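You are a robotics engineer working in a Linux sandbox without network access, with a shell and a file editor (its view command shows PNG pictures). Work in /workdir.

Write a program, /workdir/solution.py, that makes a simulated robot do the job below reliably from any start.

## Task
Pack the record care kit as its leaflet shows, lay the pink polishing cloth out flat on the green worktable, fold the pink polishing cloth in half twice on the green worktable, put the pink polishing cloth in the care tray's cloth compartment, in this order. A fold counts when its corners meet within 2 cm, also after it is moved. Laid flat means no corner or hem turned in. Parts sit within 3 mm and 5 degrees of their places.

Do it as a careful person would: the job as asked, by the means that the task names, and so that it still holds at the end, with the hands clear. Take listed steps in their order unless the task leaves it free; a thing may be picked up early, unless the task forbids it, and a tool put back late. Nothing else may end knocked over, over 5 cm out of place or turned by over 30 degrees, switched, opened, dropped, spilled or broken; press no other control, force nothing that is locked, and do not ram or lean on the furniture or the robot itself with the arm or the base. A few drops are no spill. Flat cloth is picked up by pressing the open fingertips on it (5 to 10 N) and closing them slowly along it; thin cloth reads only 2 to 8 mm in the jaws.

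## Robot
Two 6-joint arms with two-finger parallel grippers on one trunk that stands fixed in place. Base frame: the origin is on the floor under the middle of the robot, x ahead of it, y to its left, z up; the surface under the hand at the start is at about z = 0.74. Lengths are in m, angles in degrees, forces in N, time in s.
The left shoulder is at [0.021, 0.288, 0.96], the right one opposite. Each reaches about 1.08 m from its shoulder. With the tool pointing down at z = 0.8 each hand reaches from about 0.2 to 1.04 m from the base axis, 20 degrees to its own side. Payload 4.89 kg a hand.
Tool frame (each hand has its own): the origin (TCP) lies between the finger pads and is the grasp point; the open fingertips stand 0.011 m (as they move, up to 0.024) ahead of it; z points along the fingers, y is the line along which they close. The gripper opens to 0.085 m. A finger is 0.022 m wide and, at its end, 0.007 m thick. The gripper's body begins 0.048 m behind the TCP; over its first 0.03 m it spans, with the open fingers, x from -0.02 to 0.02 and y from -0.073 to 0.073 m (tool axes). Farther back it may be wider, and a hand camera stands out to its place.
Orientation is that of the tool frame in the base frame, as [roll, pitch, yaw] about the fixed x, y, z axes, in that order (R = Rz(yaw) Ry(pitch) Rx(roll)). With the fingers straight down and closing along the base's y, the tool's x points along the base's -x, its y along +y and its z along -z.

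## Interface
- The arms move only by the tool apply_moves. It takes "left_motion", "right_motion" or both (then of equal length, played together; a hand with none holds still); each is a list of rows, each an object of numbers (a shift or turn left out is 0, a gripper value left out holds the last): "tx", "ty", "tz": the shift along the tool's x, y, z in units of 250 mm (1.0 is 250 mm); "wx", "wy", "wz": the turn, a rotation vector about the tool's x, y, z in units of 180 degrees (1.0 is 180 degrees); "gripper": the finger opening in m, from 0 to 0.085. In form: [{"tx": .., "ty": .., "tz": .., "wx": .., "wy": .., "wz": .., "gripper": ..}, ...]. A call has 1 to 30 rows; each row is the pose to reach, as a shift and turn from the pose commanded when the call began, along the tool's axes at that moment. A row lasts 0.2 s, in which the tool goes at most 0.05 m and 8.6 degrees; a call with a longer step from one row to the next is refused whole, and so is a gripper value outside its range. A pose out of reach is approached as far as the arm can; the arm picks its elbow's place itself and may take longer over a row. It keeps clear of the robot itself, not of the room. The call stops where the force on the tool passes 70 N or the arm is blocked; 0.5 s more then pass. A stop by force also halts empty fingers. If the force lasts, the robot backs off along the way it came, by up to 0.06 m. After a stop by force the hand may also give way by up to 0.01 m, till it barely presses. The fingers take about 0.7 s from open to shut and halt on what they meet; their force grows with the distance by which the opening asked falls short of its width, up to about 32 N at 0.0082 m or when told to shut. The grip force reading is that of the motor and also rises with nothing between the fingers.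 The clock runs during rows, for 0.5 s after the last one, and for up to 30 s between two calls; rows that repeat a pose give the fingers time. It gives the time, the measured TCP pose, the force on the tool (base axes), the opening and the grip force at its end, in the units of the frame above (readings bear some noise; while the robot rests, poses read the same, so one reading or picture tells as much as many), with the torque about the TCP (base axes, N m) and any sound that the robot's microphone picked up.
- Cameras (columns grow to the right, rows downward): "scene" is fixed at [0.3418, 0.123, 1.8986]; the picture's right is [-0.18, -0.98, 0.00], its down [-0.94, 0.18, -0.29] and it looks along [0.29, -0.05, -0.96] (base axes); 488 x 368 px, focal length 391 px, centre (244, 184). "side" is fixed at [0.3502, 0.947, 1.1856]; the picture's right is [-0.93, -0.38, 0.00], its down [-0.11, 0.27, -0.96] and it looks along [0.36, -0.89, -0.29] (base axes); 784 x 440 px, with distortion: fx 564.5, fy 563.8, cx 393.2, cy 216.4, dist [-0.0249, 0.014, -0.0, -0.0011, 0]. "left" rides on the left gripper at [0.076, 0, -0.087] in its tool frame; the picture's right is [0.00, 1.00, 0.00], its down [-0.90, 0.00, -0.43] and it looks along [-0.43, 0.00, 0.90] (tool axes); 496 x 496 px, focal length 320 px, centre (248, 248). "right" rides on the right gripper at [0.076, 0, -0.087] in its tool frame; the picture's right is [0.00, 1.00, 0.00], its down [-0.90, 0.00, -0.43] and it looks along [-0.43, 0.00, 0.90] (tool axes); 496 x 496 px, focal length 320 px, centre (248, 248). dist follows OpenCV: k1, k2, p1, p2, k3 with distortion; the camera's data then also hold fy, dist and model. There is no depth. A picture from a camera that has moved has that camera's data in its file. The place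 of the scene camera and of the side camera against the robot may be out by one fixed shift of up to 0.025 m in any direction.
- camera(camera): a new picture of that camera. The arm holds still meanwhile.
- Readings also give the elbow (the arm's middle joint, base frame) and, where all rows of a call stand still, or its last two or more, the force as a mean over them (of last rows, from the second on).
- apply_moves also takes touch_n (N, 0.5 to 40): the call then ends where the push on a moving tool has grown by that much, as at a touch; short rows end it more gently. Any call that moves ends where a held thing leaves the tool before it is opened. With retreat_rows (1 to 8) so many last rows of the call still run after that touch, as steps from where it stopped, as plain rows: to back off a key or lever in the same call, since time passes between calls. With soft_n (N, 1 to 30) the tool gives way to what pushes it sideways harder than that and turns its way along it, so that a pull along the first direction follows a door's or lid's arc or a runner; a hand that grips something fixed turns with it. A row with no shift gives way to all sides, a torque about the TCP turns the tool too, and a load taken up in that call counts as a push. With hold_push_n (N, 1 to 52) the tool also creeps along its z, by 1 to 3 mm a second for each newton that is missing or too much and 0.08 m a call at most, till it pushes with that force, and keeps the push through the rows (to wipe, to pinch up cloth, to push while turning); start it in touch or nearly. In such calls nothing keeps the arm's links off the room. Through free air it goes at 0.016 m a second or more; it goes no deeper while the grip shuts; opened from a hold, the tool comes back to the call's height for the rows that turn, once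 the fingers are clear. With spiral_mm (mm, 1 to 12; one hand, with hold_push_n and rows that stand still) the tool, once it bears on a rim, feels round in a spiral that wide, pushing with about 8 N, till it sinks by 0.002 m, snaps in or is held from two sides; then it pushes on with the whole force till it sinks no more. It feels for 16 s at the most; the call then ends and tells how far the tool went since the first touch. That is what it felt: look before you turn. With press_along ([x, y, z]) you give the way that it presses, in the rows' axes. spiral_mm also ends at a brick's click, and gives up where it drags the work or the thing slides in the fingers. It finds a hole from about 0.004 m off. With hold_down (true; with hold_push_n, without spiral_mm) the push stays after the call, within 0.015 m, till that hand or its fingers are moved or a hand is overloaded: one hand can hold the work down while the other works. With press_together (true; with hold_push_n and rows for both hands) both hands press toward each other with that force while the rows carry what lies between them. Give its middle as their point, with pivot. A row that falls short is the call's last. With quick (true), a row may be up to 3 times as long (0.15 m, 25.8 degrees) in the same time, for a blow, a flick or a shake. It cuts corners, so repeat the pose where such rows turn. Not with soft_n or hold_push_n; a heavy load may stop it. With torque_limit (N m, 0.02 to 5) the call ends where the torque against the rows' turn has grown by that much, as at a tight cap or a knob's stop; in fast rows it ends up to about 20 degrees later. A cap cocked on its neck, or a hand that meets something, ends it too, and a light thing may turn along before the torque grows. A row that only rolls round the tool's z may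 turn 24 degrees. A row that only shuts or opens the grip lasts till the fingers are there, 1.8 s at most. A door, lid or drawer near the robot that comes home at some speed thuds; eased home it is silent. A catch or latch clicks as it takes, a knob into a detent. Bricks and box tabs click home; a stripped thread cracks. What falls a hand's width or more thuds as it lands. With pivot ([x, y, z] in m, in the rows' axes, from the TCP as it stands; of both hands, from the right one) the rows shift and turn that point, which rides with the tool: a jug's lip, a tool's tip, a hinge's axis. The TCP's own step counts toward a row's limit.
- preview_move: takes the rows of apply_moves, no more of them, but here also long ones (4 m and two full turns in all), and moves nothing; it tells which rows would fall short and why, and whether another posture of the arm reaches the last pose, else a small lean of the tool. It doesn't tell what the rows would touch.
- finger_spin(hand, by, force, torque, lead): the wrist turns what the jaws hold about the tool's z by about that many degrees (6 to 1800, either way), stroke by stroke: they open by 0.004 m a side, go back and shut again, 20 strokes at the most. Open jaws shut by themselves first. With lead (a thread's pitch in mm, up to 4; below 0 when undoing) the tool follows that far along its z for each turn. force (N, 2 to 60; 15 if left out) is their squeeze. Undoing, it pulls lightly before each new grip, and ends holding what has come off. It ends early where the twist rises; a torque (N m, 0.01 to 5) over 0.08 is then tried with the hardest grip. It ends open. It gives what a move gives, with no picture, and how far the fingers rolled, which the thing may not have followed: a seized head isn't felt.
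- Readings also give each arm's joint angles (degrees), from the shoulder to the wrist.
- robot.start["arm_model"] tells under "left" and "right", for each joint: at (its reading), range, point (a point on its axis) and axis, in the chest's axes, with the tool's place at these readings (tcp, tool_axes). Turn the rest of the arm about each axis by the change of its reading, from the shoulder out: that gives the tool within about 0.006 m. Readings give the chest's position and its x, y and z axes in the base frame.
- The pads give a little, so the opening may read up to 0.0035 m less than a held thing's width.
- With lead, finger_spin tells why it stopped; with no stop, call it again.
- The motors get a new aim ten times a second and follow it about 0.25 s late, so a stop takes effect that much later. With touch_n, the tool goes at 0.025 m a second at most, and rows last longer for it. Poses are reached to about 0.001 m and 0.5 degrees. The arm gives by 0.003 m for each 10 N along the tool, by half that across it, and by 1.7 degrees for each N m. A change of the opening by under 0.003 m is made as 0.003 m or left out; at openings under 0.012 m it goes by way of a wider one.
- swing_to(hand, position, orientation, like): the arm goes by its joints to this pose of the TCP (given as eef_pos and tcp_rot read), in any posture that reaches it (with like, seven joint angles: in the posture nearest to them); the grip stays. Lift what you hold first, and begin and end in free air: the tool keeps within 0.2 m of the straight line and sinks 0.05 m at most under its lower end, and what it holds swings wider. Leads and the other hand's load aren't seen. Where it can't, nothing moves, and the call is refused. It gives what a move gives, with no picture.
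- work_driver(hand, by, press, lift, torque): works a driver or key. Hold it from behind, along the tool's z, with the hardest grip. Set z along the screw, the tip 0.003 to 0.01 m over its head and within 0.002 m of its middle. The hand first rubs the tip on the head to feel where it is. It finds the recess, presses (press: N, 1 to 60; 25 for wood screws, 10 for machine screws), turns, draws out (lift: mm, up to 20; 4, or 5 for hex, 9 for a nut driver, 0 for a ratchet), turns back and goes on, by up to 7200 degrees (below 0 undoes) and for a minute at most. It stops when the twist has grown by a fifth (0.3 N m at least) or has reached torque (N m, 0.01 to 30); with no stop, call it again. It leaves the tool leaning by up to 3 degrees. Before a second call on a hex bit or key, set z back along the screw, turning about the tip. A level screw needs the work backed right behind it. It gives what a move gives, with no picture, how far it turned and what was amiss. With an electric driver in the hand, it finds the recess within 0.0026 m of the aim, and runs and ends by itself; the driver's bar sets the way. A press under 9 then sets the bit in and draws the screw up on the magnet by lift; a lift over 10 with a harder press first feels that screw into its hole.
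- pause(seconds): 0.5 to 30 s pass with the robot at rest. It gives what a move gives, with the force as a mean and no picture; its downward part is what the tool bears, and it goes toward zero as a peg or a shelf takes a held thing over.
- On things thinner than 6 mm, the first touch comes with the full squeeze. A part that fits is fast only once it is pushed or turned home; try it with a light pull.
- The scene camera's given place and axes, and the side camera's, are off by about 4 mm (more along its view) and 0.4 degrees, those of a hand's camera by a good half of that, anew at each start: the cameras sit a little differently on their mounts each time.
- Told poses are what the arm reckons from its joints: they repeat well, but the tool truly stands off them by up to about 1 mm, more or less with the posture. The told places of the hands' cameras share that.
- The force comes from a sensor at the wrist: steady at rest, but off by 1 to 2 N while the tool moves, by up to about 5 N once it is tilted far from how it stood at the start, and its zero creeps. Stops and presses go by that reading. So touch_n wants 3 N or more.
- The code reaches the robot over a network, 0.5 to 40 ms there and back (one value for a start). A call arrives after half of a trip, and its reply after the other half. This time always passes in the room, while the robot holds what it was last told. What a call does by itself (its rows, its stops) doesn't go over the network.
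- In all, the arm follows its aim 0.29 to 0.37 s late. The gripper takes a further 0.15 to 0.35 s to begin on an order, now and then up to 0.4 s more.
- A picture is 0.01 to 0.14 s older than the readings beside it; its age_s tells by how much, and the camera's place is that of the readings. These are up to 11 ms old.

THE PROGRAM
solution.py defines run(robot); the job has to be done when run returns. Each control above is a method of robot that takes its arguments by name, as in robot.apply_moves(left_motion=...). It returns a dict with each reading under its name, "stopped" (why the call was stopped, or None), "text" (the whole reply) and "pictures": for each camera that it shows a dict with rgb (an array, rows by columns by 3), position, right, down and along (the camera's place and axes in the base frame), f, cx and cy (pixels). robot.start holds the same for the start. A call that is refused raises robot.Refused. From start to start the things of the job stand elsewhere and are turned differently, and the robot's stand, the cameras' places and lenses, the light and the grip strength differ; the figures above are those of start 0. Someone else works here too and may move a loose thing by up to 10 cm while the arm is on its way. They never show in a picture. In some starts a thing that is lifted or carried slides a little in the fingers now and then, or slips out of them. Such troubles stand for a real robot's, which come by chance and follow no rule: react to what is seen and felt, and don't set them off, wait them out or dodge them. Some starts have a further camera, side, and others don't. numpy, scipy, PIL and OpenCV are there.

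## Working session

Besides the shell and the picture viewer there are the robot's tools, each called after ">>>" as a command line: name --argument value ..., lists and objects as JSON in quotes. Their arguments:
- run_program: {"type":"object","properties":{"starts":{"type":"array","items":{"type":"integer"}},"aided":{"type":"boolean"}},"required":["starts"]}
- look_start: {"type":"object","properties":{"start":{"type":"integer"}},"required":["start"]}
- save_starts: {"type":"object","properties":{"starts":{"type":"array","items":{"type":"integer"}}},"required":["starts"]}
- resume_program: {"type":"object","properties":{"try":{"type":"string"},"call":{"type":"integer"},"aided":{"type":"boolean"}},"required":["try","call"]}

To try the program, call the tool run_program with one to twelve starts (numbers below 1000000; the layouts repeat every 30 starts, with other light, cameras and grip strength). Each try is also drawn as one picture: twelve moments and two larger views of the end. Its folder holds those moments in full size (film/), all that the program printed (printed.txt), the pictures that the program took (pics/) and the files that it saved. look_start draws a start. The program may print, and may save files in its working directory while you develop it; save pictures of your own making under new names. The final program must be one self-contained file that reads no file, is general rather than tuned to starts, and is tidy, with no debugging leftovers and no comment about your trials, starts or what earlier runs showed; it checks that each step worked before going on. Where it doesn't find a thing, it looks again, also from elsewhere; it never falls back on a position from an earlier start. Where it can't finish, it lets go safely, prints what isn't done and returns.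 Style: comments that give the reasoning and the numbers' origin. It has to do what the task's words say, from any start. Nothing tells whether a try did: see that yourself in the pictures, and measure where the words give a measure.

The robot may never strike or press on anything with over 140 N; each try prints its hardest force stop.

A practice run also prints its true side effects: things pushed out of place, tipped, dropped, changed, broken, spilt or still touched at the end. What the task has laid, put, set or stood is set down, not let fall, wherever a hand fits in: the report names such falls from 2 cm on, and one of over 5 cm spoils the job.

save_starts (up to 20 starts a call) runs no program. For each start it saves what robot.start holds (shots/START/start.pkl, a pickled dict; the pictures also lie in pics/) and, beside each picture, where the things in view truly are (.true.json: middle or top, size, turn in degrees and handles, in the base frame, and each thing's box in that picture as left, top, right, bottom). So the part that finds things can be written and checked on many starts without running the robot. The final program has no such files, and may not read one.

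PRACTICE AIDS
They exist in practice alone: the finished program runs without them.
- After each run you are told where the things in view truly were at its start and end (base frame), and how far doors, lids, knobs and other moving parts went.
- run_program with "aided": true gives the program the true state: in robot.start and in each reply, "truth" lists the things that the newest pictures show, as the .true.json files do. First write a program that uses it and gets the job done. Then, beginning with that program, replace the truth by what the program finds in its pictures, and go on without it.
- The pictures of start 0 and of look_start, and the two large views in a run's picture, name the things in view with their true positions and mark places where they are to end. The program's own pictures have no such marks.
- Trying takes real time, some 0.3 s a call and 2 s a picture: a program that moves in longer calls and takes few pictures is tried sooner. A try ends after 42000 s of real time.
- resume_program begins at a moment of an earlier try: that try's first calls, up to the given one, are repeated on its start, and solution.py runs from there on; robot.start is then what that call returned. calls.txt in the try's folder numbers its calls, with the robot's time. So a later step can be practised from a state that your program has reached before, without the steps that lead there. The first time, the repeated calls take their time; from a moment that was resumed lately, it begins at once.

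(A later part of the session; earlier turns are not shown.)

>>> run_program --starts '[1034,1035,1036,1037,1038,1039,1040,1041,1042,1043,1044,1045]'

```text
start 1034: the program ran to its end; ended at 420 s after 284 calls; force stops 0; side effects: none; picture: runs/085_start1034/film.png
truly, at the start (base frame, m): record care tray middle [0.577, -0.2, 0.761], turned -90.0 degrees; blue cleaner bottle middle [0.498, 0.072, 0.788], turned 157.0 degrees; orange cleaner bottle middle [0.43, -0.385, 0.776], turned -93.0 degrees; yellow stylus brush middle [0.455, -0.069, 0.774], turned -170.0 degrees; silver record weight middle [0.339, 0.038, 0.765], turned -123.0 degrees; black stylus scale middle [0.41, -0.472, 0.751], turned -160.0 degrees; walnut record brush middle [0.367, -0.273, 0.765], turned -95.0 degrees; green bubble level middle [0.345, -0.073, 0.76], turned 27.0 degrees; brass spindle adapter middle [0.43, -0.31, 0.765], turned -88.0 degrees; red stylus box middle [0.417, -0.058, 0.762], turned 87.0 degrees; purple stylus gel pot middle [0.433, -0.232, 0.762], turned -95.0 degrees; pink polishing cloth middle [0.677, 0.337, 0.759], its own corners [[0.638, 0.427, 0.741], [0.691, 0.357, 0.741], [0.776, 0.325, 0.741], [0.628, 0.289, 0.741]], 28% lying open; green worktable top [0.62, -0.18, 0.74], turned -90.0 degrees; care tray's cloth compartment top [0.577, -0.079, 0.755], turned -90.0 degrees; beige work board middle [0.505, -0.2, 0.744], turned -90.0 degrees
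truly, at the end (base frame, m): record care tray middle [0.577, -0.2, 0.761], turned -90.0 degrees; blue cleaner bottle middle [0.635, -0.254, 0.802], turned 173.0 degrees; orange cleaner bottle middle [0.635, -0.317, 0.782], turned -109.0 degrees; yellow stylus brush middle [0.635, -0.375, 0.78], turned 149.0 degrees; silver record weight middle [0.575, -0.265, 0.774], turned -122.0 degrees; black stylus scale middle [0.577, -0.36, 0.766], turned -90.0 degrees; walnut record brush middle [0.516, -0.287, 0.771], turned 90.0 degrees; green bubble level middle [0.515, -0.38, 0.766], turned -61.0 degrees; brass spindle adapter middle [0.635, -0.195, 0.771], turned 1.0 degrees; red stylus box middle [0.575, -0.192, 0.768], turned 0.0 degrees; purple stylus gel pot middle [0.516, -0.195, 0.768], turned 10.0 degrees; pink polishing cloth middle [0.572, -0.092, 0.759], its own corners [[0.505, -0.037, 0.76], [0.512, -0.033, 0.758], [0.507, -0.037, 0.757], [0.503, -0.049, 0.756]], 26% lying open; green worktable top [0.62, -0.18, 0.74], turned -90.0 degrees; care tray's cloth compartment top [0.577, -0.079, 0.755], turned -90.0 degrees; beige work board middle [0.505, -0.2, 0.744], turned -90.0 degrees
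The kit is packed, and the cloth lies folded twice in its compartment.

start 1035: the program ran to its end; ended at 103 s after 79 calls; force stops 0; side effects: none; picture: runs/085_start1035/film.png
truly, at the start (base frame, m): record care tray middle [0.627, -0.239, 0.761], turned -89.0 degrees; blue cleaner bottle middle [0.475, -0.029, 0.796], turned -9.0 degrees; orange cleaner bottle middle [0.482, -0.425, 0.776], turned -92.0 degrees; yellow stylus brush middle [0.479, -0.122, 0.774], turned -89.0 degrees; silver record weight middle [0.401, -0.028, 0.768], turned -152.0 degrees; black stylus scale middle [0.41, -0.469, 0.758], turned 39.0 degrees; walnut record brush middle [0.416, -0.281, 0.765], turned -93.0 degrees; green bubble level middle [0.371, -0.189, 0.757], turned -117.0 degrees; brass spindle adapter middle [0.482, -0.35, 0.765], turned -87.0 degrees; red stylus box middle [0.48, -0.188, 0.762], turned -84.0 degrees; purple stylus gel pot middle [0.484, -0.272, 0.762], turned -94.0 degrees; pink polishing cloth middle [0.701, 0.292, 0.759], its own corners [[0.699, 0.399, 0.741], [0.713, 0.31, 0.741], [0.784, 0.222, 0.741], [0.629, 0.262, 0.741]], 30% lying open; green worktable top [0.67, -0.23, 0.74], turned -90.0 degrees; care tray's cloth compartment top [0.626, -0.118, 0.755], turned -89.0 degrees; beige work board middle [0.555, -0.239, 0.744], turned -89.0 degrees; care kit leaflet middle [1.053, 0.193, 0.975], turned -90.0 degrees
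truly, at the end (base frame, m): record care tray middle [0.627, -0.239, 0.761], turned -89.0 degrees; blue cleaner bottle middle [0.475, -0.029, 0.796], turned -9.0 degrees; orange cleaner bottle middle [0.482, -0.425, 0.776], turned -92.0 degrees; yellow stylus brush middle [0.479, -0.122, 0.774], turned -89.0 degrees; silver record weight middle [0.401, -0.028, 0.768], turned -152.0 degrees; black stylus scale middle [0.681, -0.391, 0.776], turned -80.0 degrees; walnut record brush middle [0.567, -0.326, 0.771], turned 91.0 degrees; green bubble level middle [0.565, -0.419, 0.766], turned 166.0 degrees; brass spindle adapter middle [0.482, -0.35, 0.765], turned -87.0 degrees; red stylus box middle [0.48, -0.188, 0.762], turned -84.0 degrees; purple stylus gel pot middle [0.567, -0.234, 0.768], turned 7.0 degrees; pink polishing cloth middle [0.701, 0.292, 0.759], its own corners [[0.699, 0.399, 0.741], [0.713, 0.31, 0.741], [0.784, 0.222, 0.741], [0.629, 0.262, 0.741]], 30% lying open; green worktable top [0.67, -0.23, 0.74], turned -90.0 degrees; care tray's cloth compartment top [0.626, -0.118, 0.755], turned -89.0 degrees; beige work board middle [0.555, -0.239, 0.744], turned -89.0 degrees
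Stopped, because there is no room to take the stylus scale. Not done: packing the kit; laying the cloth flat, folding it and stowing it.

start 1036: the program ran to its end; ended at 1106 s after 702 calls; force stops 0; side effects: none; picture: runs/085_start1036/film.png
truly, at the start (base frame, m): record care tray middle [0.727, -0.2, 0.761], turned -90.0 degrees; blue cleaner bottle middle [0.475, 0.09, 0.758], turned 4.0 degrees; orange cleaner bottle middle [0.58, -0.385, 0.776], turned -93.0 degrees; yellow stylus brush middle [0.58, -0.082, 0.774], turned -90.0 degrees; silver record weight middle [0.653, 0.105, 0.759], turned -23.0 degrees; black stylus scale middle [0.512, -0.399, 0.76], turned -34.0 degrees; walnut record brush middle [0.515, -0.24, 0.765], turned -94.0 degrees; green bubble level middle [0.536, -0.089, 0.76], turned 7.0 degrees; brass spindle adapter middle [0.58, -0.31, 0.765], turned -88.0 degrees; red stylus box middle [0.574, -0.174, 0.762], turned 171.0 degrees; purple stylus gel pot middle [0.583, -0.232, 0.762], turned -95.0 degrees; pink polishing cloth middle [0.897, 0.384, 0.759], its own corners [[0.852, 0.467, 0.741], [0.892, 0.393, 0.741], [0.991, 0.353, 0.742], [0.855, 0.368, 0.741]], 28% lying open; green worktable top [0.77, -0.18, 0.74], turned -90.0 degrees; care tray's cloth compartment top [0.727, -0.079, 0.755], turned -90.0 degrees; beige work board middle [0.655, -0.2, 0.744], turned -90.0 degrees
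truly, at the end (base frame, m): record care tray middle [0.727, -0.2, 0.761], turned -90.0 degrees; blue cleaner bottle middle [0.785, -0.254, 0.802], turned 81.0 degrees; orange cleaner bottle middle [0.785, -0.317, 0.782], turned -105.0 degrees; yellow stylus brush middle [0.784, -0.375, 0.78], turned -134.0 degrees; silver record weight middle [0.724, -0.265, 0.774], turned -26.0 degrees; black stylus scale middle [0.726, -0.359, 0.766], turned -90.0 degrees; walnut record brush middle [0.664, -0.285, 0.772], turned 90.0 degrees; green bubble level middle [0.665, -0.38, 0.766], turned -82.0 degrees; brass spindle adapter middle [0.784, -0.195, 0.771], turned 4.0 degrees; red stylus box middle [0.724, -0.193, 0.768], turned 180.0 degrees; purple stylus gel pot middle [0.667, -0.194, 0.768], turned -19.0 degrees; pink polishing cloth middle [0.596, 0.182, 0.742], its own corners [[0.463, 0.299, 0.741], [0.716, 0.314, 0.741], [0.723, 0.057, 0.748], [0.477, 0.076, 0.741]], 98% lying open; green worktable top [0.77, -0.18, 0.74], turned -90.0 degrees; care tray's cloth compartment top [0.727, -0.079, 0.755], turned -90.0 degrees; beige work board middle [0.655, -0.2, 0.744], turned -90.0 degrees; blue album cassette middle [0.642, 0.092, 0.477], turned 1.0 degrees
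Stopped, because the cloth could not be laid flat. Not done: laying the cloth flat, folding it and stowing it.

start 1037: the program ran to its end; ended at 689 s after 435 calls; force stops 0; side effects: none; picture: runs/085_start1037/film.png
truly, at the start (base frame, m): record care tray middle [0.527, -0.25, 0.761], turned -90.0 degrees; blue cleaner bottle middle [0.33, 0.024, 0.788], turned -160.0 degrees; orange cleaner bottle middle [0.363, -0.415, 0.776], turned 89.0 degrees; yellow stylus brush middle [0.38, -0.132, 0.774], turned -90.0 degrees; silver record weight middle [0.36, -0.066, 0.768], turned -12.0 degrees; black stylus scale middle [0.326, -0.529, 0.751], turned -144.0 degrees; walnut record brush middle [0.315, -0.29, 0.765], turned -94.0 degrees; green bubble level middle [0.315, -0.175, 0.76], turned -91.0 degrees; brass spindle adapter middle [0.38, -0.36, 0.765], turned -88.0 degrees; red stylus box middle [0.401, -0.175, 0.762], turned 81.0 degrees; purple stylus gel pot middle [0.383, -0.282, 0.762], turned -95.0 degrees; pink polishing cloth middle [0.562, 0.341, 0.757], its own corners [[0.565, 0.453, 0.741], [0.573, 0.364, 0.741], [0.639, 0.249, 0.741], [0.477, 0.326, 0.741]], 33% lying open; green worktable top [0.57, -0.23, 0.74], turned -90.0 degrees; care tray's cloth compartment top [0.527, -0.129, 0.755], turned -90.0 degrees; beige work board middle [0.455, -0.25, 0.744], turned -90.0 degrees; care kit leaflet middle [0.949, 0.22, 0.975], turned -89.0 degrees
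truly, at the end (base frame, m): record care tray middle [0.527, -0.25, 0.761], turned -90.0 degrees; blue cleaner bottle middle [0.585, -0.305, 0.802], turned -149.0 degrees; orange cleaner bottle middle [0.585, -0.367, 0.782], turned 71.0 degrees; yellow stylus brush middle [0.586, -0.425, 0.78], turned -134.0 degrees; silver record weight middle [0.525, -0.314, 0.774], turned -15.0 degrees; black stylus scale middle [0.528, -0.41, 0.766], turned -90.0 degrees; walnut record brush middle [0.465, -0.337, 0.771], turned 90.0 degrees; green bubble level middle [0.465, -0.43, 0.766], turned -178.0 degrees; brass spindle adapter middle [0.584, -0.245, 0.771], turned 3.0 degrees; red stylus box middle [0.525, -0.243, 0.768], turned 0.0 degrees; purple stylus gel pot middle [0.467, -0.245, 0.768], turned 17.0 degrees; pink polishing cloth middle [0.519, -0.145, 0.76], its own corners [[0.453, -0.095, 0.774], [0.448, -0.102, 0.756], [0.451, -0.092, 0.76], [0.452, -0.091, 0.761]], 26% lying open; green worktable top [0.57, -0.23, 0.74], turned -90.0 degrees; care tray's cloth compartment top [0.527, -0.129, 0.755], turned -90.0 degrees; beige work board middle [0.455, -0.25, 0.744], turned -90.0 degrees
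The kit is packed, and the cloth lies folded twice in its compartment.

start 1038: the program ran to its end; ended at 431 s after 295 calls; force stops 0; side effects: none; picture: runs/085_start1038/film.png
truly, at the start (base frame, m): record care tray middle [0.577, -0.2, 0.761], turned -90.0 degrees; blue cleaner bottle middle [0.342, -0.064, 0.796], turned 169.0 degrees; orange cleaner bottle middle [0.43, -0.385, 0.776], turned -93.0 degrees; yellow stylus brush middle [0.456, -0.088, 0.774], turned -86.0 degrees; silver record weight middle [0.357, 0.027, 0.767], turned 42.0 degrees; black stylus scale middle [0.365, -0.433, 0.758], turned -65.0 degrees; walnut record brush middle [0.365, -0.24, 0.765], turned -94.0 degrees; green bubble level middle [0.365, -0.125, 0.76], turned -91.0 degrees; brass spindle adapter middle [0.43, -0.31, 0.765], turned -88.0 degrees; red stylus box middle [0.43, -0.148, 0.762], turned -85.0 degrees; purple stylus gel pot middle [0.433, -0.232, 0.762], turned -95.0 degrees; pink polishing cloth middle [0.684, 0.341, 0.757], its own corners [[0.651, 0.445, 0.741], [0.697, 0.396, 0.748], [0.798, 0.308, 0.741], [0.592, 0.284, 0.741]], 34% lying open; green worktable top [0.62, -0.18, 0.74], turned -90.0 degrees; care tray's cloth compartment top [0.577, -0.079, 0.755], turned -90.0 degrees; beige work board middle [0.505, -0.2, 0.744], turned -90.0 degrees; box leaflet middle [0.995, -0.63, 0.975], turned -90.0 degrees
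truly, at the end (base frame, m): record care tray middle [0.577, -0.2, 0.761], turned -90.0 degrees; blue cleaner bottle middle [0.635, -0.255, 0.802], turned -173.0 degrees; orange cleaner bottle middle [0.636, -0.316, 0.782], turned -102.0 degrees; yellow stylus brush middle [0.635, -0.374, 0.78], turned -131.0 degrees; silver record weight middle [0.575, -0.265, 0.774], turned 43.0 degrees; black stylus scale middle [0.578, -0.359, 0.766], turned -90.0 degrees; walnut record brush middle [0.515, -0.287, 0.771], turned 90.0 degrees; green bubble level middle [0.515, -0.379, 0.766], turned -151.0 degrees; brass spindle adapter middle [0.634, -0.195, 0.771], turned 1.0 degrees; red stylus box middle [0.575, -0.193, 0.768], turned 0.0 degrees; purple stylus gel pot middle [0.517, -0.195, 0.768], turned 11.0 degrees; pink polishing cloth middle [0.571, -0.092, 0.759], its own corners [[0.505, -0.038, 0.76], [0.506, -0.036, 0.759], [0.505, -0.038, 0.756], [0.502, -0.045, 0.756]], 26% lying open; green worktable top [0.62, -0.18, 0.74], turned -90.0 degrees; care tray's cloth compartment top [0.577, -0.079, 0.755], turned -90.0 degrees; beige work board middle [0.505, -0.2, 0.744], turned -90.0 degrees
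The kit is packed, and the cloth lies folded twice in its compartment.

start 1039: the program ran to its end; ended at 988 s after 651 calls; force stops 0; side effects: none; picture: runs/085_start1039/film.png
truly, at the start (base frame, m): record care tray middle [0.627, -0.094, 0.761], turned -91.0 degrees; blue cleaner bottle middle [0.459, 0.118, 0.796], turned -73.0 degrees; orange cleaner bottle middle [0.478, -0.278, 0.776], turned -94.0 degrees; yellow stylus brush middle [0.481, 0.025, 0.774], turned -91.0 degrees; silver record weight middle [0.371, 0.072, 0.766], turned -146.0 degrees; black stylus scale middle [0.507, -0.371, 0.751], turned -33.0 degrees; walnut record brush middle [0.414, -0.132, 0.765], turned -95.0 degrees; green bubble level middle [0.393, -0.001, 0.76], turned -38.0 degrees; brass spindle adapter middle [0.479, -0.203, 0.765], turned -89.0 degrees; red stylus box middle [0.48, -0.041, 0.762], turned -86.0 degrees; purple stylus gel pot middle [0.483, -0.125, 0.762], turned -96.0 degrees; pink polishing cloth middle [0.718, 0.453, 0.757], its own corners [[0.735, 0.582, 0.744], [0.722, 0.47, 0.741], [0.798, 0.374, 0.743], [0.633, 0.437, 0.741]], 32% lying open; green worktable top [0.67, -0.08, 0.74], turned -90.0 degrees; care tray's cloth compartment top [0.628, 0.027, 0.755], turned -91.0 degrees; beige work board middle [0.555, -0.094, 0.744], turned -91.0 degrees
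truly, at the end (base frame, m): record care tray middle [0.627, -0.094, 0.761], turned -91.0 degrees; blue cleaner bottle middle [0.684, -0.149, 0.802], turned -64.0 degrees; orange cleaner bottle middle [0.684, -0.212, 0.782], turned -113.0 degrees; yellow stylus brush middle [0.683, -0.269, 0.78], turned -140.0 degrees; silver record weight middle [0.624, -0.159, 0.774], turned -145.0 degrees; black stylus scale middle [0.626, -0.254, 0.766], turned -91.0 degrees; walnut record brush middle [0.565, -0.181, 0.771], turned 89.0 degrees; green bubble level middle [0.563, -0.274, 0.766], turned -134.0 degrees; brass spindle adapter middle [0.685, -0.09, 0.771], turned 0.0 degrees; red stylus box middle [0.624, -0.087, 0.768], turned 0.0 degrees; purple stylus gel pot middle [0.567, -0.088, 0.768], turned 7.0 degrees; pink polishing cloth middle [0.499, 0.28, 0.742], its own corners [[0.385, 0.421, 0.744], [0.6, 0.361, 0.741], [0.611, 0.139, 0.743], [0.388, 0.177, 0.741]], 99% lying open; green worktable top [0.67, -0.08, 0.74], turned -90.0 degrees; care tray's cloth compartment top [0.628, 0.027, 0.755], turned -91.0 degrees
Stopped, because the cloth could not be laid flat. Not done: laying the cloth flat, folding it and stowing it.

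start 1040: the program ran to its end; ended at 417 s after 283 calls; force stops 0; side effects: none; picture: runs/085_start1040/film.png
truly, at the start (base frame, m): record care tray middle [0.725, -0.209, 0.761], turned -91.0 degrees; blue cleaner bottle middle [0.6, 0.126, 0.788], turned 55.0 degrees; orange cleaner bottle middle [0.575, -0.392, 0.776], turned -94.0 degrees; yellow stylus brush middle [0.579, -0.089, 0.774], turned -91.0 degrees; silver record weight middle [0.489, -0.014, 0.768], turned -150.0 degrees; black stylus scale middle [0.51, -0.371, 0.76], turned -85.0 degrees; walnut record brush middle [0.512, -0.246, 0.765], turned -95.0 degrees; green bubble level middle [0.541, -0.084, 0.76], turned 0.0 degrees; brass spindle adapter middle [0.572, -0.33, 0.765], turned 54.0 degrees; red stylus box middle [0.578, -0.155, 0.762], turned -86.0 degrees; purple stylus gel pot middle [0.58, -0.239, 0.762], turned -96.0 degrees; pink polishing cloth middle [0.768, 0.384, 0.759], its own corners [[0.81, 0.499, 0.742], [0.799, 0.394, 0.741], [0.84, 0.309, 0.741], [0.671, 0.383, 0.741]], 31% lying open; green worktable top [0.77, -0.18, 0.74], turned -90.0 degrees; care tray's cloth compartment top [0.726, -0.088, 0.755], turned -91.0 degrees; beige work board middle [0.653, -0.208, 0.744], turned -91.0 degrees
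truly, at the end (base frame, m): record care tray middle [0.725, -0.209, 0.761], turned -91.0 degrees; blue cleaner bottle middle [0.782, -0.265, 0.802], turned 66.0 degrees; orange cleaner bottle middle [0.782, -0.327, 0.782], turned -112.0 degrees; yellow stylus brush middle [0.78, -0.385, 0.78], turned -137.0 degrees; silver record weight middle [0.721, -0.274, 0.774], turned -155.0 degrees; black stylus scale middle [0.723, -0.369, 0.766], turned -91.0 degrees; walnut record brush middle [0.662, -0.295, 0.771], turned 90.0 degrees; green bubble level middle [0.661, -0.388, 0.766], turned -90.0 degrees; brass spindle adapter middle [0.783, -0.205, 0.771], turned 140.0 degrees; red stylus box middle [0.722, -0.202, 0.768], turned -1.0 degrees; purple stylus gel pot middle [0.664, -0.203, 0.768], turned 10.0 degrees; pink polishing cloth middle [0.721, -0.102, 0.759], its own corners [[0.653, -0.048, 0.765], [0.658, -0.044, 0.762], [0.657, -0.046, 0.756], [0.653, -0.054, 0.756]], 26% lying open; green worktable top [0.77, -0.18, 0.74], turned -90.0 degrees; care tray's cloth compartment top [0.726, -0.088, 0.755], turned -91.0 degrees; beige work board middle [0.653, -0.208, 0.744], turned -91.0 degrees
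The kit is packed, and the cloth lies folded twice in its compartment.

start 1041: the program ran to its end; ended at 396 s after 274 calls; force stops 0; side effects: none; picture: runs/085_start1041/film.png
truly, at the start (base frame, m): record care tray middle [0.677, -0.15, 0.761], turned -90.0 degrees; blue cleaner bottle middle [0.475, 0.14, 0.758], turned -178.0 degrees; orange cleaner bottle middle [0.53, -0.335, 0.776], turned -93.0 degrees; yellow stylus brush middle [0.523, -0.01, 0.774], turned -2.0 degrees; silver record weight middle [0.601, 0.123, 0.759], turned 86.0 degrees; black stylus scale middle [0.465, -0.315, 0.76], turned -84.0 degrees; walnut record brush middle [0.465, -0.19, 0.765], turned -94.0 degrees; green bubble level middle [0.418, -0.024, 0.756], turned -60.0 degrees; brass spindle adapter middle [0.53, -0.26, 0.765], turned -88.0 degrees; red stylus box middle [0.53, -0.098, 0.762], turned -85.0 degrees; purple stylus gel pot middle [0.539, -0.174, 0.762], turned -9.0 degrees; pink polishing cloth middle [0.772, 0.362, 0.758], its own corners [[0.782, 0.467, 0.741], [0.788, 0.376, 0.741], [0.846, 0.293, 0.741], [0.676, 0.363, 0.741]], 31% lying open; green worktable top [0.72, -0.13, 0.74], turned -90.0 degrees; care tray's cloth compartment top [0.677, -0.029, 0.755], turned -90.0 degrees; beige work board middle [0.605, -0.15, 0.744], turned -90.0 degrees
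truly, at the end (base frame, m): record care tray middle [0.677, -0.15, 0.761], turned -90.0 degrees; blue cleaner bottle middle [0.735, -0.205, 0.802], turned -155.0 degrees; orange cleaner bottle middle [0.736, -0.267, 0.782], turned -110.0 degrees; yellow stylus brush middle [0.735, -0.325, 0.78], turned -46.0 degrees; silver record weight middle [0.676, -0.215, 0.774], turned 87.0 degrees; black stylus scale middle [0.677, -0.31, 0.766], turned -90.0 degrees; walnut record brush middle [0.616, -0.237, 0.771], turned 90.0 degrees; green bubble level middle [0.615, -0.329, 0.766], turned -147.0 degrees; brass spindle adapter middle [0.735, -0.145, 0.771], turned 2.0 degrees; red stylus box middle [0.675, -0.143, 0.768], turned 0.0 degrees; purple stylus gel pot middle [0.617, -0.146, 0.768], turned 93.0 degrees; pink polishing cloth middle [0.669, -0.044, 0.76], its own corners [[0.602, 0.009, 0.762], [0.605, 0.005, 0.76], [0.601, 0.009, 0.757], [0.598, -0.001, 0.756]], 26% lying open; green worktable top [0.72, -0.13, 0.74], turned -90.0 degrees; care tray's cloth compartment top [0.677, -0.029, 0.755], turned -90.0 degrees; beige work board middle [0.605, -0.15, 0.744], turned -90.0 degrees
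The kit is packed, and the cloth lies folded twice in its compartment.

start 1042: the program ran to its end; ended at 669 s after 428 calls; force stops 0; side effects: none; picture: runs/085_start1042/film.png
truly, at the start (base frame, m): record care tray middle [0.627, -0.2, 0.761], turned -90.0 degrees; blue cleaner bottle middle [0.42, 0.091, 0.788], turned -120.0 degrees; orange cleaner bottle middle [0.476, -0.405, 0.776], turned -63.0 degrees; yellow stylus brush middle [0.468, -0.07, 0.774], turned -176.0 degrees; silver record weight middle [0.502, 0.072, 0.759], turned 176.0 degrees; black stylus scale middle [0.415, -0.365, 0.76], turned -84.0 degrees; walnut record brush middle [0.415, -0.24, 0.765], turned -94.0 degrees; green bubble level middle [0.418, -0.075, 0.76], turned 33.0 degrees; brass spindle adapter middle [0.48, -0.31, 0.765], turned -88.0 degrees; red stylus box middle [0.481, -0.171, 0.762], turned -4.0 degrees; purple stylus gel pot middle [0.483, -0.232, 0.762], turned -95.0 degrees; pink polishing cloth middle [0.751, 0.373, 0.757], its own corners [[0.706, 0.468, 0.741], [0.747, 0.395, 0.741], [0.857, 0.341, 0.741], [0.686, 0.316, 0.741]], 32% lying open; green worktable top [0.67, -0.18, 0.74], turned -90.0 degrees; care tray's cloth compartment top [0.627, -0.079, 0.755], turned -90.0 degrees; beige work board middle [0.555, -0.2, 0.744], turned -90.0 degrees
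truly, at the end (base frame, m): record care tray middle [0.627, -0.2, 0.761], turned -90.0 degrees; blue cleaner bottle middle [0.685, -0.254, 0.802], turned -106.0 degrees; orange cleaner bottle middle [0.685, -0.317, 0.782], turned -77.0 degrees; yellow stylus brush middle [0.686, -0.374, 0.78], turned 141.0 degrees; silver record weight middle [0.625, -0.265, 0.774], turned 179.0 degrees; black stylus scale middle [0.626, -0.361, 0.766], turned -90.0 degrees; walnut record brush middle [0.565, -0.285, 0.772], turned 90.0 degrees; green bubble level middle [0.565, -0.379, 0.766], turned -57.0 degrees; brass spindle adapter middle [0.685, -0.195, 0.771], turned 2.0 degrees; red stylus box middle [0.625, -0.192, 0.768], turned 0.0 degrees; purple stylus gel pot middle [0.567, -0.194, 0.768], turned 13.0 degrees; pink polishing cloth middle [0.62, -0.094, 0.759], its own corners [[0.553, -0.042, 0.771], [0.554, -0.039, 0.766], [0.552, -0.042, 0.761], [0.552, -0.053, 0.761]], 27% lying open; green worktable top [0.67, -0.18, 0.74], turned -90.0 degrees; care tray's cloth compartment top [0.627, -0.079, 0.755], turned -90.0 degrees; beige work board middle [0.555, -0.2, 0.744], turned -90.0 degrees
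The kit is packed, and the cloth lies folded twice in its compartment.

start 1043: the program ran to its end; ended at 387 s after 264 calls; force stops 0; side effects: none; picture: runs/085_start1043/film.png
truly, at the start (base frame, m): record care tray middle [0.577, -0.3, 0.761], turned -90.0 degrees; blue cleaner bottle middle [0.332, -0.013, 0.758], turned -179.0 degrees; orange cleaner bottle middle [0.431, -0.51, 0.776], turned 12.0 degrees; yellow stylus brush middle [0.455, -0.167, 0.774], turned 38.0 degrees; silver record weight middle [0.428, 0.013, 0.759], turned 177.0 degrees; black stylus scale middle [0.357, -0.509, 0.76], turned -161.0 degrees; walnut record brush middle [0.365, -0.34, 0.765], turned -94.0 degrees; green bubble level middle [0.357, -0.2, 0.76], turned 4.0 degrees; brass spindle adapter middle [0.43, -0.41, 0.765], turned -88.0 degrees; red stylus box middle [0.443, -0.277, 0.762], turned -9.0 degrees; purple stylus gel pot middle [0.431, -0.346, 0.762], turned 177.0 degrees; pink polishing cloth middle [0.735, 0.251, 0.76], its own corners [[0.726, 0.358, 0.742], [0.747, 0.272, 0.741], [0.82, 0.189, 0.741], [0.645, 0.244, 0.741]], 30% lying open; green worktable top [0.62, -0.28, 0.74], turned -90.0 degrees; care tray's cloth compartment top [0.577, -0.179, 0.755], turned -90.0 degrees; beige work board middle [0.505, -0.3, 0.744], turned -90.0 degrees
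truly, at the end (base frame, m): record care tray middle [0.577, -0.3, 0.761], turned -90.0 degrees; blue cleaner bottle middle [0.635, -0.355, 0.802], turned 129.0 degrees; orange cleaner bottle middle [0.635, -0.418, 0.782], turned -6.0 degrees; yellow stylus brush middle [0.635, -0.475, 0.78], turned -9.0 degrees; silver record weight middle [0.574, -0.365, 0.774], turned 177.0 degrees; black stylus scale middle [0.577, -0.46, 0.766], turned -90.0 degrees; walnut record brush middle [0.515, -0.387, 0.771], turned 90.0 degrees; green bubble level middle [0.515, -0.479, 0.766], turned -87.0 degrees; brass spindle adapter middle [0.635, -0.295, 0.771], turned 0.0 degrees; red stylus box middle [0.575, -0.293, 0.768], turned 0.0 degrees; purple stylus gel pot middle [0.517, -0.295, 0.768], turned -45.0 degrees; pink polishing cloth middle [0.594, -0.171, 0.759], its own corners [[0.551, -0.1, 0.763], [0.56, -0.099, 0.761], [0.55, -0.097, 0.757], [0.541, -0.102, 0.757]], 27% lying open; green worktable top [0.62, -0.28, 0.74], turned -90.0 degrees; care tray's cloth compartment top [0.577, -0.179, 0.755], turned -90.0 degrees; beige work board middle [0.505, -0.3, 0.744], turned -90.0 degrees
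The kit is packed, and the cloth lies folded twice in its compartment.

start 1044: the program ran to its end; ended at 425 s after 289 calls; force stops 0; side effects: none; picture: runs/085_start1044/film.png
truly, at the start (base frame, m): record care tray middle [0.627, -0.25, 0.761], turned -90.0 degrees; blue cleaner bottle middle [0.546, 0.056, 0.788], turned 120.0 degrees; orange cleaner bottle middle [0.501, -0.409, 0.776], turned -39.0 degrees; yellow stylus brush middle [0.48, -0.132, 0.774], turned -90.0 degrees; silver record weight middle [0.394, -0.043, 0.768], turned 144.0 degrees; black stylus scale middle [0.445, -0.481, 0.758], turned -64.0 degrees; walnut record brush middle [0.415, -0.29, 0.765], turned -94.0 degrees; green bubble level middle [0.369, -0.156, 0.756], turned 53.0 degrees; brass spindle adapter middle [0.48, -0.36, 0.765], turned -88.0 degrees; red stylus box middle [0.49, -0.181, 0.762], turned -42.0 degrees; purple stylus gel pot middle [0.483, -0.282, 0.762], turned -95.0 degrees; pink polishing cloth middle [0.692, 0.345, 0.759], its own corners [[0.659, 0.446, 0.741], [0.69, 0.363, 0.741], [0.786, 0.303, 0.741], [0.634, 0.316, 0.741]], 28% lying open; green worktable top [0.67, -0.23, 0.74], turned -90.0 degrees; care tray's cloth compartment top [0.627, -0.129, 0.755], turned -90.0 degrees; beige work board middle [0.555, -0.25, 0.744], turned -90.0 degrees
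truly, at the end (base frame, m): record care tray middle [0.627, -0.25, 0.761], turned -90.0 degrees; blue cleaner bottle middle [0.685, -0.305, 0.802], turned 130.0 degrees; orange cleaner bottle middle [0.685, -0.367, 0.782], turned -36.0 degrees; yellow stylus brush middle [0.684, -0.425, 0.78], turned -134.0 degrees; silver record weight middle [0.625, -0.315, 0.774], turned 145.0 degrees; black stylus scale middle [0.627, -0.409, 0.766], turned -90.0 degrees; walnut record brush middle [0.566, -0.335, 0.772], turned 90.0 degrees; green bubble level middle [0.565, -0.429, 0.766], turned -43.0 degrees; brass spindle adapter middle [0.685, -0.245, 0.771], turned 5.0 degrees; red stylus box middle [0.625, -0.243, 0.768], turned 0.0 degrees; purple stylus gel pot middle [0.567, -0.245, 0.768], turned 14.0 degrees; pink polishing cloth middle [0.63, -0.137, 0.76], its own corners [[0.57, -0.079, 0.773], [0.573, -0.077, 0.771], [0.568, -0.08, 0.771], [0.575, -0.091, 0.764]], 26% lying open; green worktable top [0.67, -0.23, 0.74], turned -90.0 degrees; care tray's cloth compartment top [0.627, -0.129, 0.755], turned -90.0 degrees; beige work board middle [0.555, -0.25, 0.744], turned -90.0 degrees
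The kit is packed, and the cloth lies folded twice in its compartment.

start 1045: the program ran to its end; ended at 885 s after 510 calls; force stops 1, the hardest at 70 N; side effects: none; picture: runs/085_start1045/film.png
truly, at the start (base frame, m): record care tray middle [0.627, -0.2, 0.761], turned -90.0 degrees; blue cleaner bottle middle [0.413, 0.093, 0.788], turned -72.0 degrees; orange cleaner bottle middle [0.48, -0.385, 0.776], turned -93.0 degrees; yellow stylus brush middle [0.48, -0.082, 0.774], turned -90.0 degrees; silver record weight middle [0.392, -0.042, 0.768], turned -129.0 degrees; black stylus scale middle [0.475, -0.476, 0.751], turned 109.0 degrees; walnut record brush middle [0.415, -0.24, 0.765], turned -94.0 degrees; green bubble level middle [0.415, -0.125, 0.76], turned -91.0 degrees; brass spindle adapter middle [0.477, -0.294, 0.765], turned -122.0 degrees; red stylus box middle [0.496, -0.133, 0.762], turned 66.0 degrees; purple stylus gel pot middle [0.483, -0.232, 0.762], turned -95.0 degrees; pink polishing cloth middle [0.691, 0.397, 0.758], its own corners [[0.677, 0.505, 0.741], [0.708, 0.416, 0.741], [0.781, 0.341, 0.741], [0.597, 0.379, 0.741]], 32% lying open; green worktable top [0.67, -0.18, 0.74], turned -90.0 degrees; care tray's cloth compartment top [0.627, -0.079, 0.755], turned -90.0 degrees; beige work board middle [0.555, -0.2, 0.744], turned -90.0 degrees; box leaflet middle [1.045, -0.63, 0.975], turned -90.0 degrees
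truly, at the end (base frame, m): record care tray middle [0.625, -0.2, 0.761], turned -90.0 degrees; blue cleaner bottle middle [0.683, -0.256, 0.802], turned -57.0 degrees; orange cleaner bottle middle [0.683, -0.317, 0.782], turned -103.0 degrees; yellow stylus brush middle [0.681, -0.376, 0.78], turned -134.0 degrees; silver record weight middle [0.623, -0.265, 0.774], turned -134.0 degrees; black stylus scale middle [0.624, -0.359, 0.766], turned -90.0 degrees; walnut record brush middle [0.563, -0.286, 0.771], turned 90.0 degrees; green bubble level middle [0.563, -0.379, 0.766], turned -178.0 degrees; brass spindle adapter middle [0.683, -0.195, 0.771], turned -30.0 degrees; red stylus box middle [0.623, -0.193, 0.768], turned 0.0 degrees; purple stylus gel pot middle [0.565, -0.195, 0.768], turned -32.0 degrees; pink polishing cloth middle [0.615, -0.097, 0.761], its own corners [[0.548, -0.047, 0.758], [0.546, -0.05, 0.76], [0.545, -0.056, 0.756], [0.568, -0.059, 0.759]], 26% lying open; green worktable top [0.67, -0.18, 0.74], turned -90.0 degrees; care tray's cloth compartment top [0.626, -0.079, 0.755], turned -90.0 degrees; beige work board middle [0.555, -0.2, 0.744], turned -90.0 degrees
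The kit is packed, and the cloth lies folded twice in its compartment.
```

```bash
cd /workdir; cmp solution.py dev/clean_085.py && echo same; cat dev/cv.py; echo; sed -n 55,85p runs/085_start1035/calls.txt | cut -c1-220; ls runs/085_start1035/pics | grep png | tr '\n' ' '; for d in runs/085*; do echo $d $(stat -c %y $d/film.png | cut -c12-19); done
```

```text
same
"""cv.py cols RUN [first last] : top views of the cloth in a clean run, with measures"""
import sys, os, json; from lib import *
from PIL import Image
def pics(run):
    out = []
    for f in sorted(glob.glob(f'/workdir/runs/{run}/pics/*.json')):
        n, cam = os.path.basename(f)[:-5].split('_'); 
        if cam in HANDS and int(n): out.append((int(n), cam, f))
    return sorted(out)
def view(f, gains=None):
    p = json.load(open(f)); p['rgb'] = np.array(Image.open(f[:-5] + '.png').convert('RGB'))
    return View(p, opening=0.085) if gains is None else View(p, np.eye(4), 0.085, gains)
def cloths(run, first=0, last=9999):
    G = {}
    for n, cam, f in pics(run):
        if cam not in G: V = view(f); G[cam] = white_balance(V.smooth[V.clear > 0])
        if 'left' not in G or not first <= n <= last: continue
        z = json.load(open(f))['position'][2]
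        if z < 1.0: continue
        V = view(f, G[cam]); o = Outline.find(V)
        if o is not None: yield n, cam, V, o
def top(V, c, S, N, z0=.743):
    u = (np.arange(N) - N / 2) * S / N; P = np.dstack([c[0] - u[:, None] + 0 * u, c[1] - u[None] + 0 * u[:, None], np.full((N, N), z0)])
    px = V.project(P).astype('f4'); o = cv2.remap(V.rgb.astype('f4'), px[..., 0], px[..., 1], cv2.INTER_CUBIC)
    return (255 * np.clip((o / 255. - .12) * 1.45, 0, 1)).astype('u1')
if __name__ == '__main__':
    ims, lab = [], []; N = int(os.environ.get('N', 195)); S = float(os.environ.get('SPAN', .38))
    for a in sys.argv[2:]:
        run, *r = a.split(':'); run = run.replace('_', '_start'); sel = None
        if r and '-' not in r[0]: sel = [int(x) for x in r[0].split(',')]; r = ['%d-%d' % (min(sel), max(sel))]
        for n, cam, V, o in cloths(run, *([int(x) for x in r[0].split('-')] if r else [])):
            if sel and n not in sel: continue
            q = o.quad(); sq = [c for c in o.corners() if 60 < c.angle < 110]
            print(run[-4:], n, cam[0], 'share %.3f' % (o.area / CLOTH_SIDE ** 2), 'spans', (1000 * o.spans()).round(), 'sides', (1000 * o.sides()).round(), 'diag %.0f' % (1000 * np.ptp(dist(q[:2], q[2:]))), 'sq', ''.join('01'[any(dist(c.tip, p) < .008 for c in sq)] for p in q), 'FLAT' * bool(lies_flat(o)), 'flat' * bool(lies_flat(o, .935)), '' if o.real.all() else 'cut')
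            ims.append(top(V, o.middle, S, N)); lab.append(f'{run[-2:]} {n} {o.area / CLOTH_SIDE ** 2:.2f}')
    sheet(ims, int(sys.argv[1]), labels=lab)

55 72.0 s apply_moves
56 74.0 s apply_moves
57 75.2 s apply_moves
58 76.5 s apply_moves
59 78.1 s apply_moves
60 78.1 s camera
61 80.2 s apply_moves
62 80.2 s camera
63 80.5 s preview_move
64 82.6 s apply_moves
65 82.6 s camera
66 83.7 s apply_moves
67 84.8 s apply_moves
68 86.9 s apply_moves
69 92.1 s apply_moves
70 93.1 s apply_moves
71 94.5 s apply_moves
72 96.4 s apply_moves
73 96.4 s camera
74 98.0 s apply_moves
75 98.0 s camera
76 99.5 s apply_moves
77 99.5 s camera
78 103.4 s apply_moves
79 103.4 s camera
000_left.png 000_right.png 000_scene.png 000_side.png 003_right.png 006_right.png 008_right.png 010_right.png 013_right.png 015_right.png 018_right.png 021_right.png 028_right.png 035_right.png 037_right.png 040_right.png 047_right.png 053_right.png 055_right.png 059_right.png 065_right.png 072_right.png 074_right.png 078_right.png 087_right.png 090_right.png 092_right.png 095_right.png runs/085_start1034 00:00:00
runs/085_start1035 00:00:00
runs/085_start1036 00:00:00
runs/085_start1037 00:00:00
runs/085_start1038 00:00:00
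runs/085_start1039 00:00:00
runs/085_start1040 00:00:00
runs/085_start1041 00:00:00
runs/085_start1042 00:00:00
runs/085_start1043 00:00:00
runs/085_start1044 00:00:00
runs/085_start1045 00:00:00
```

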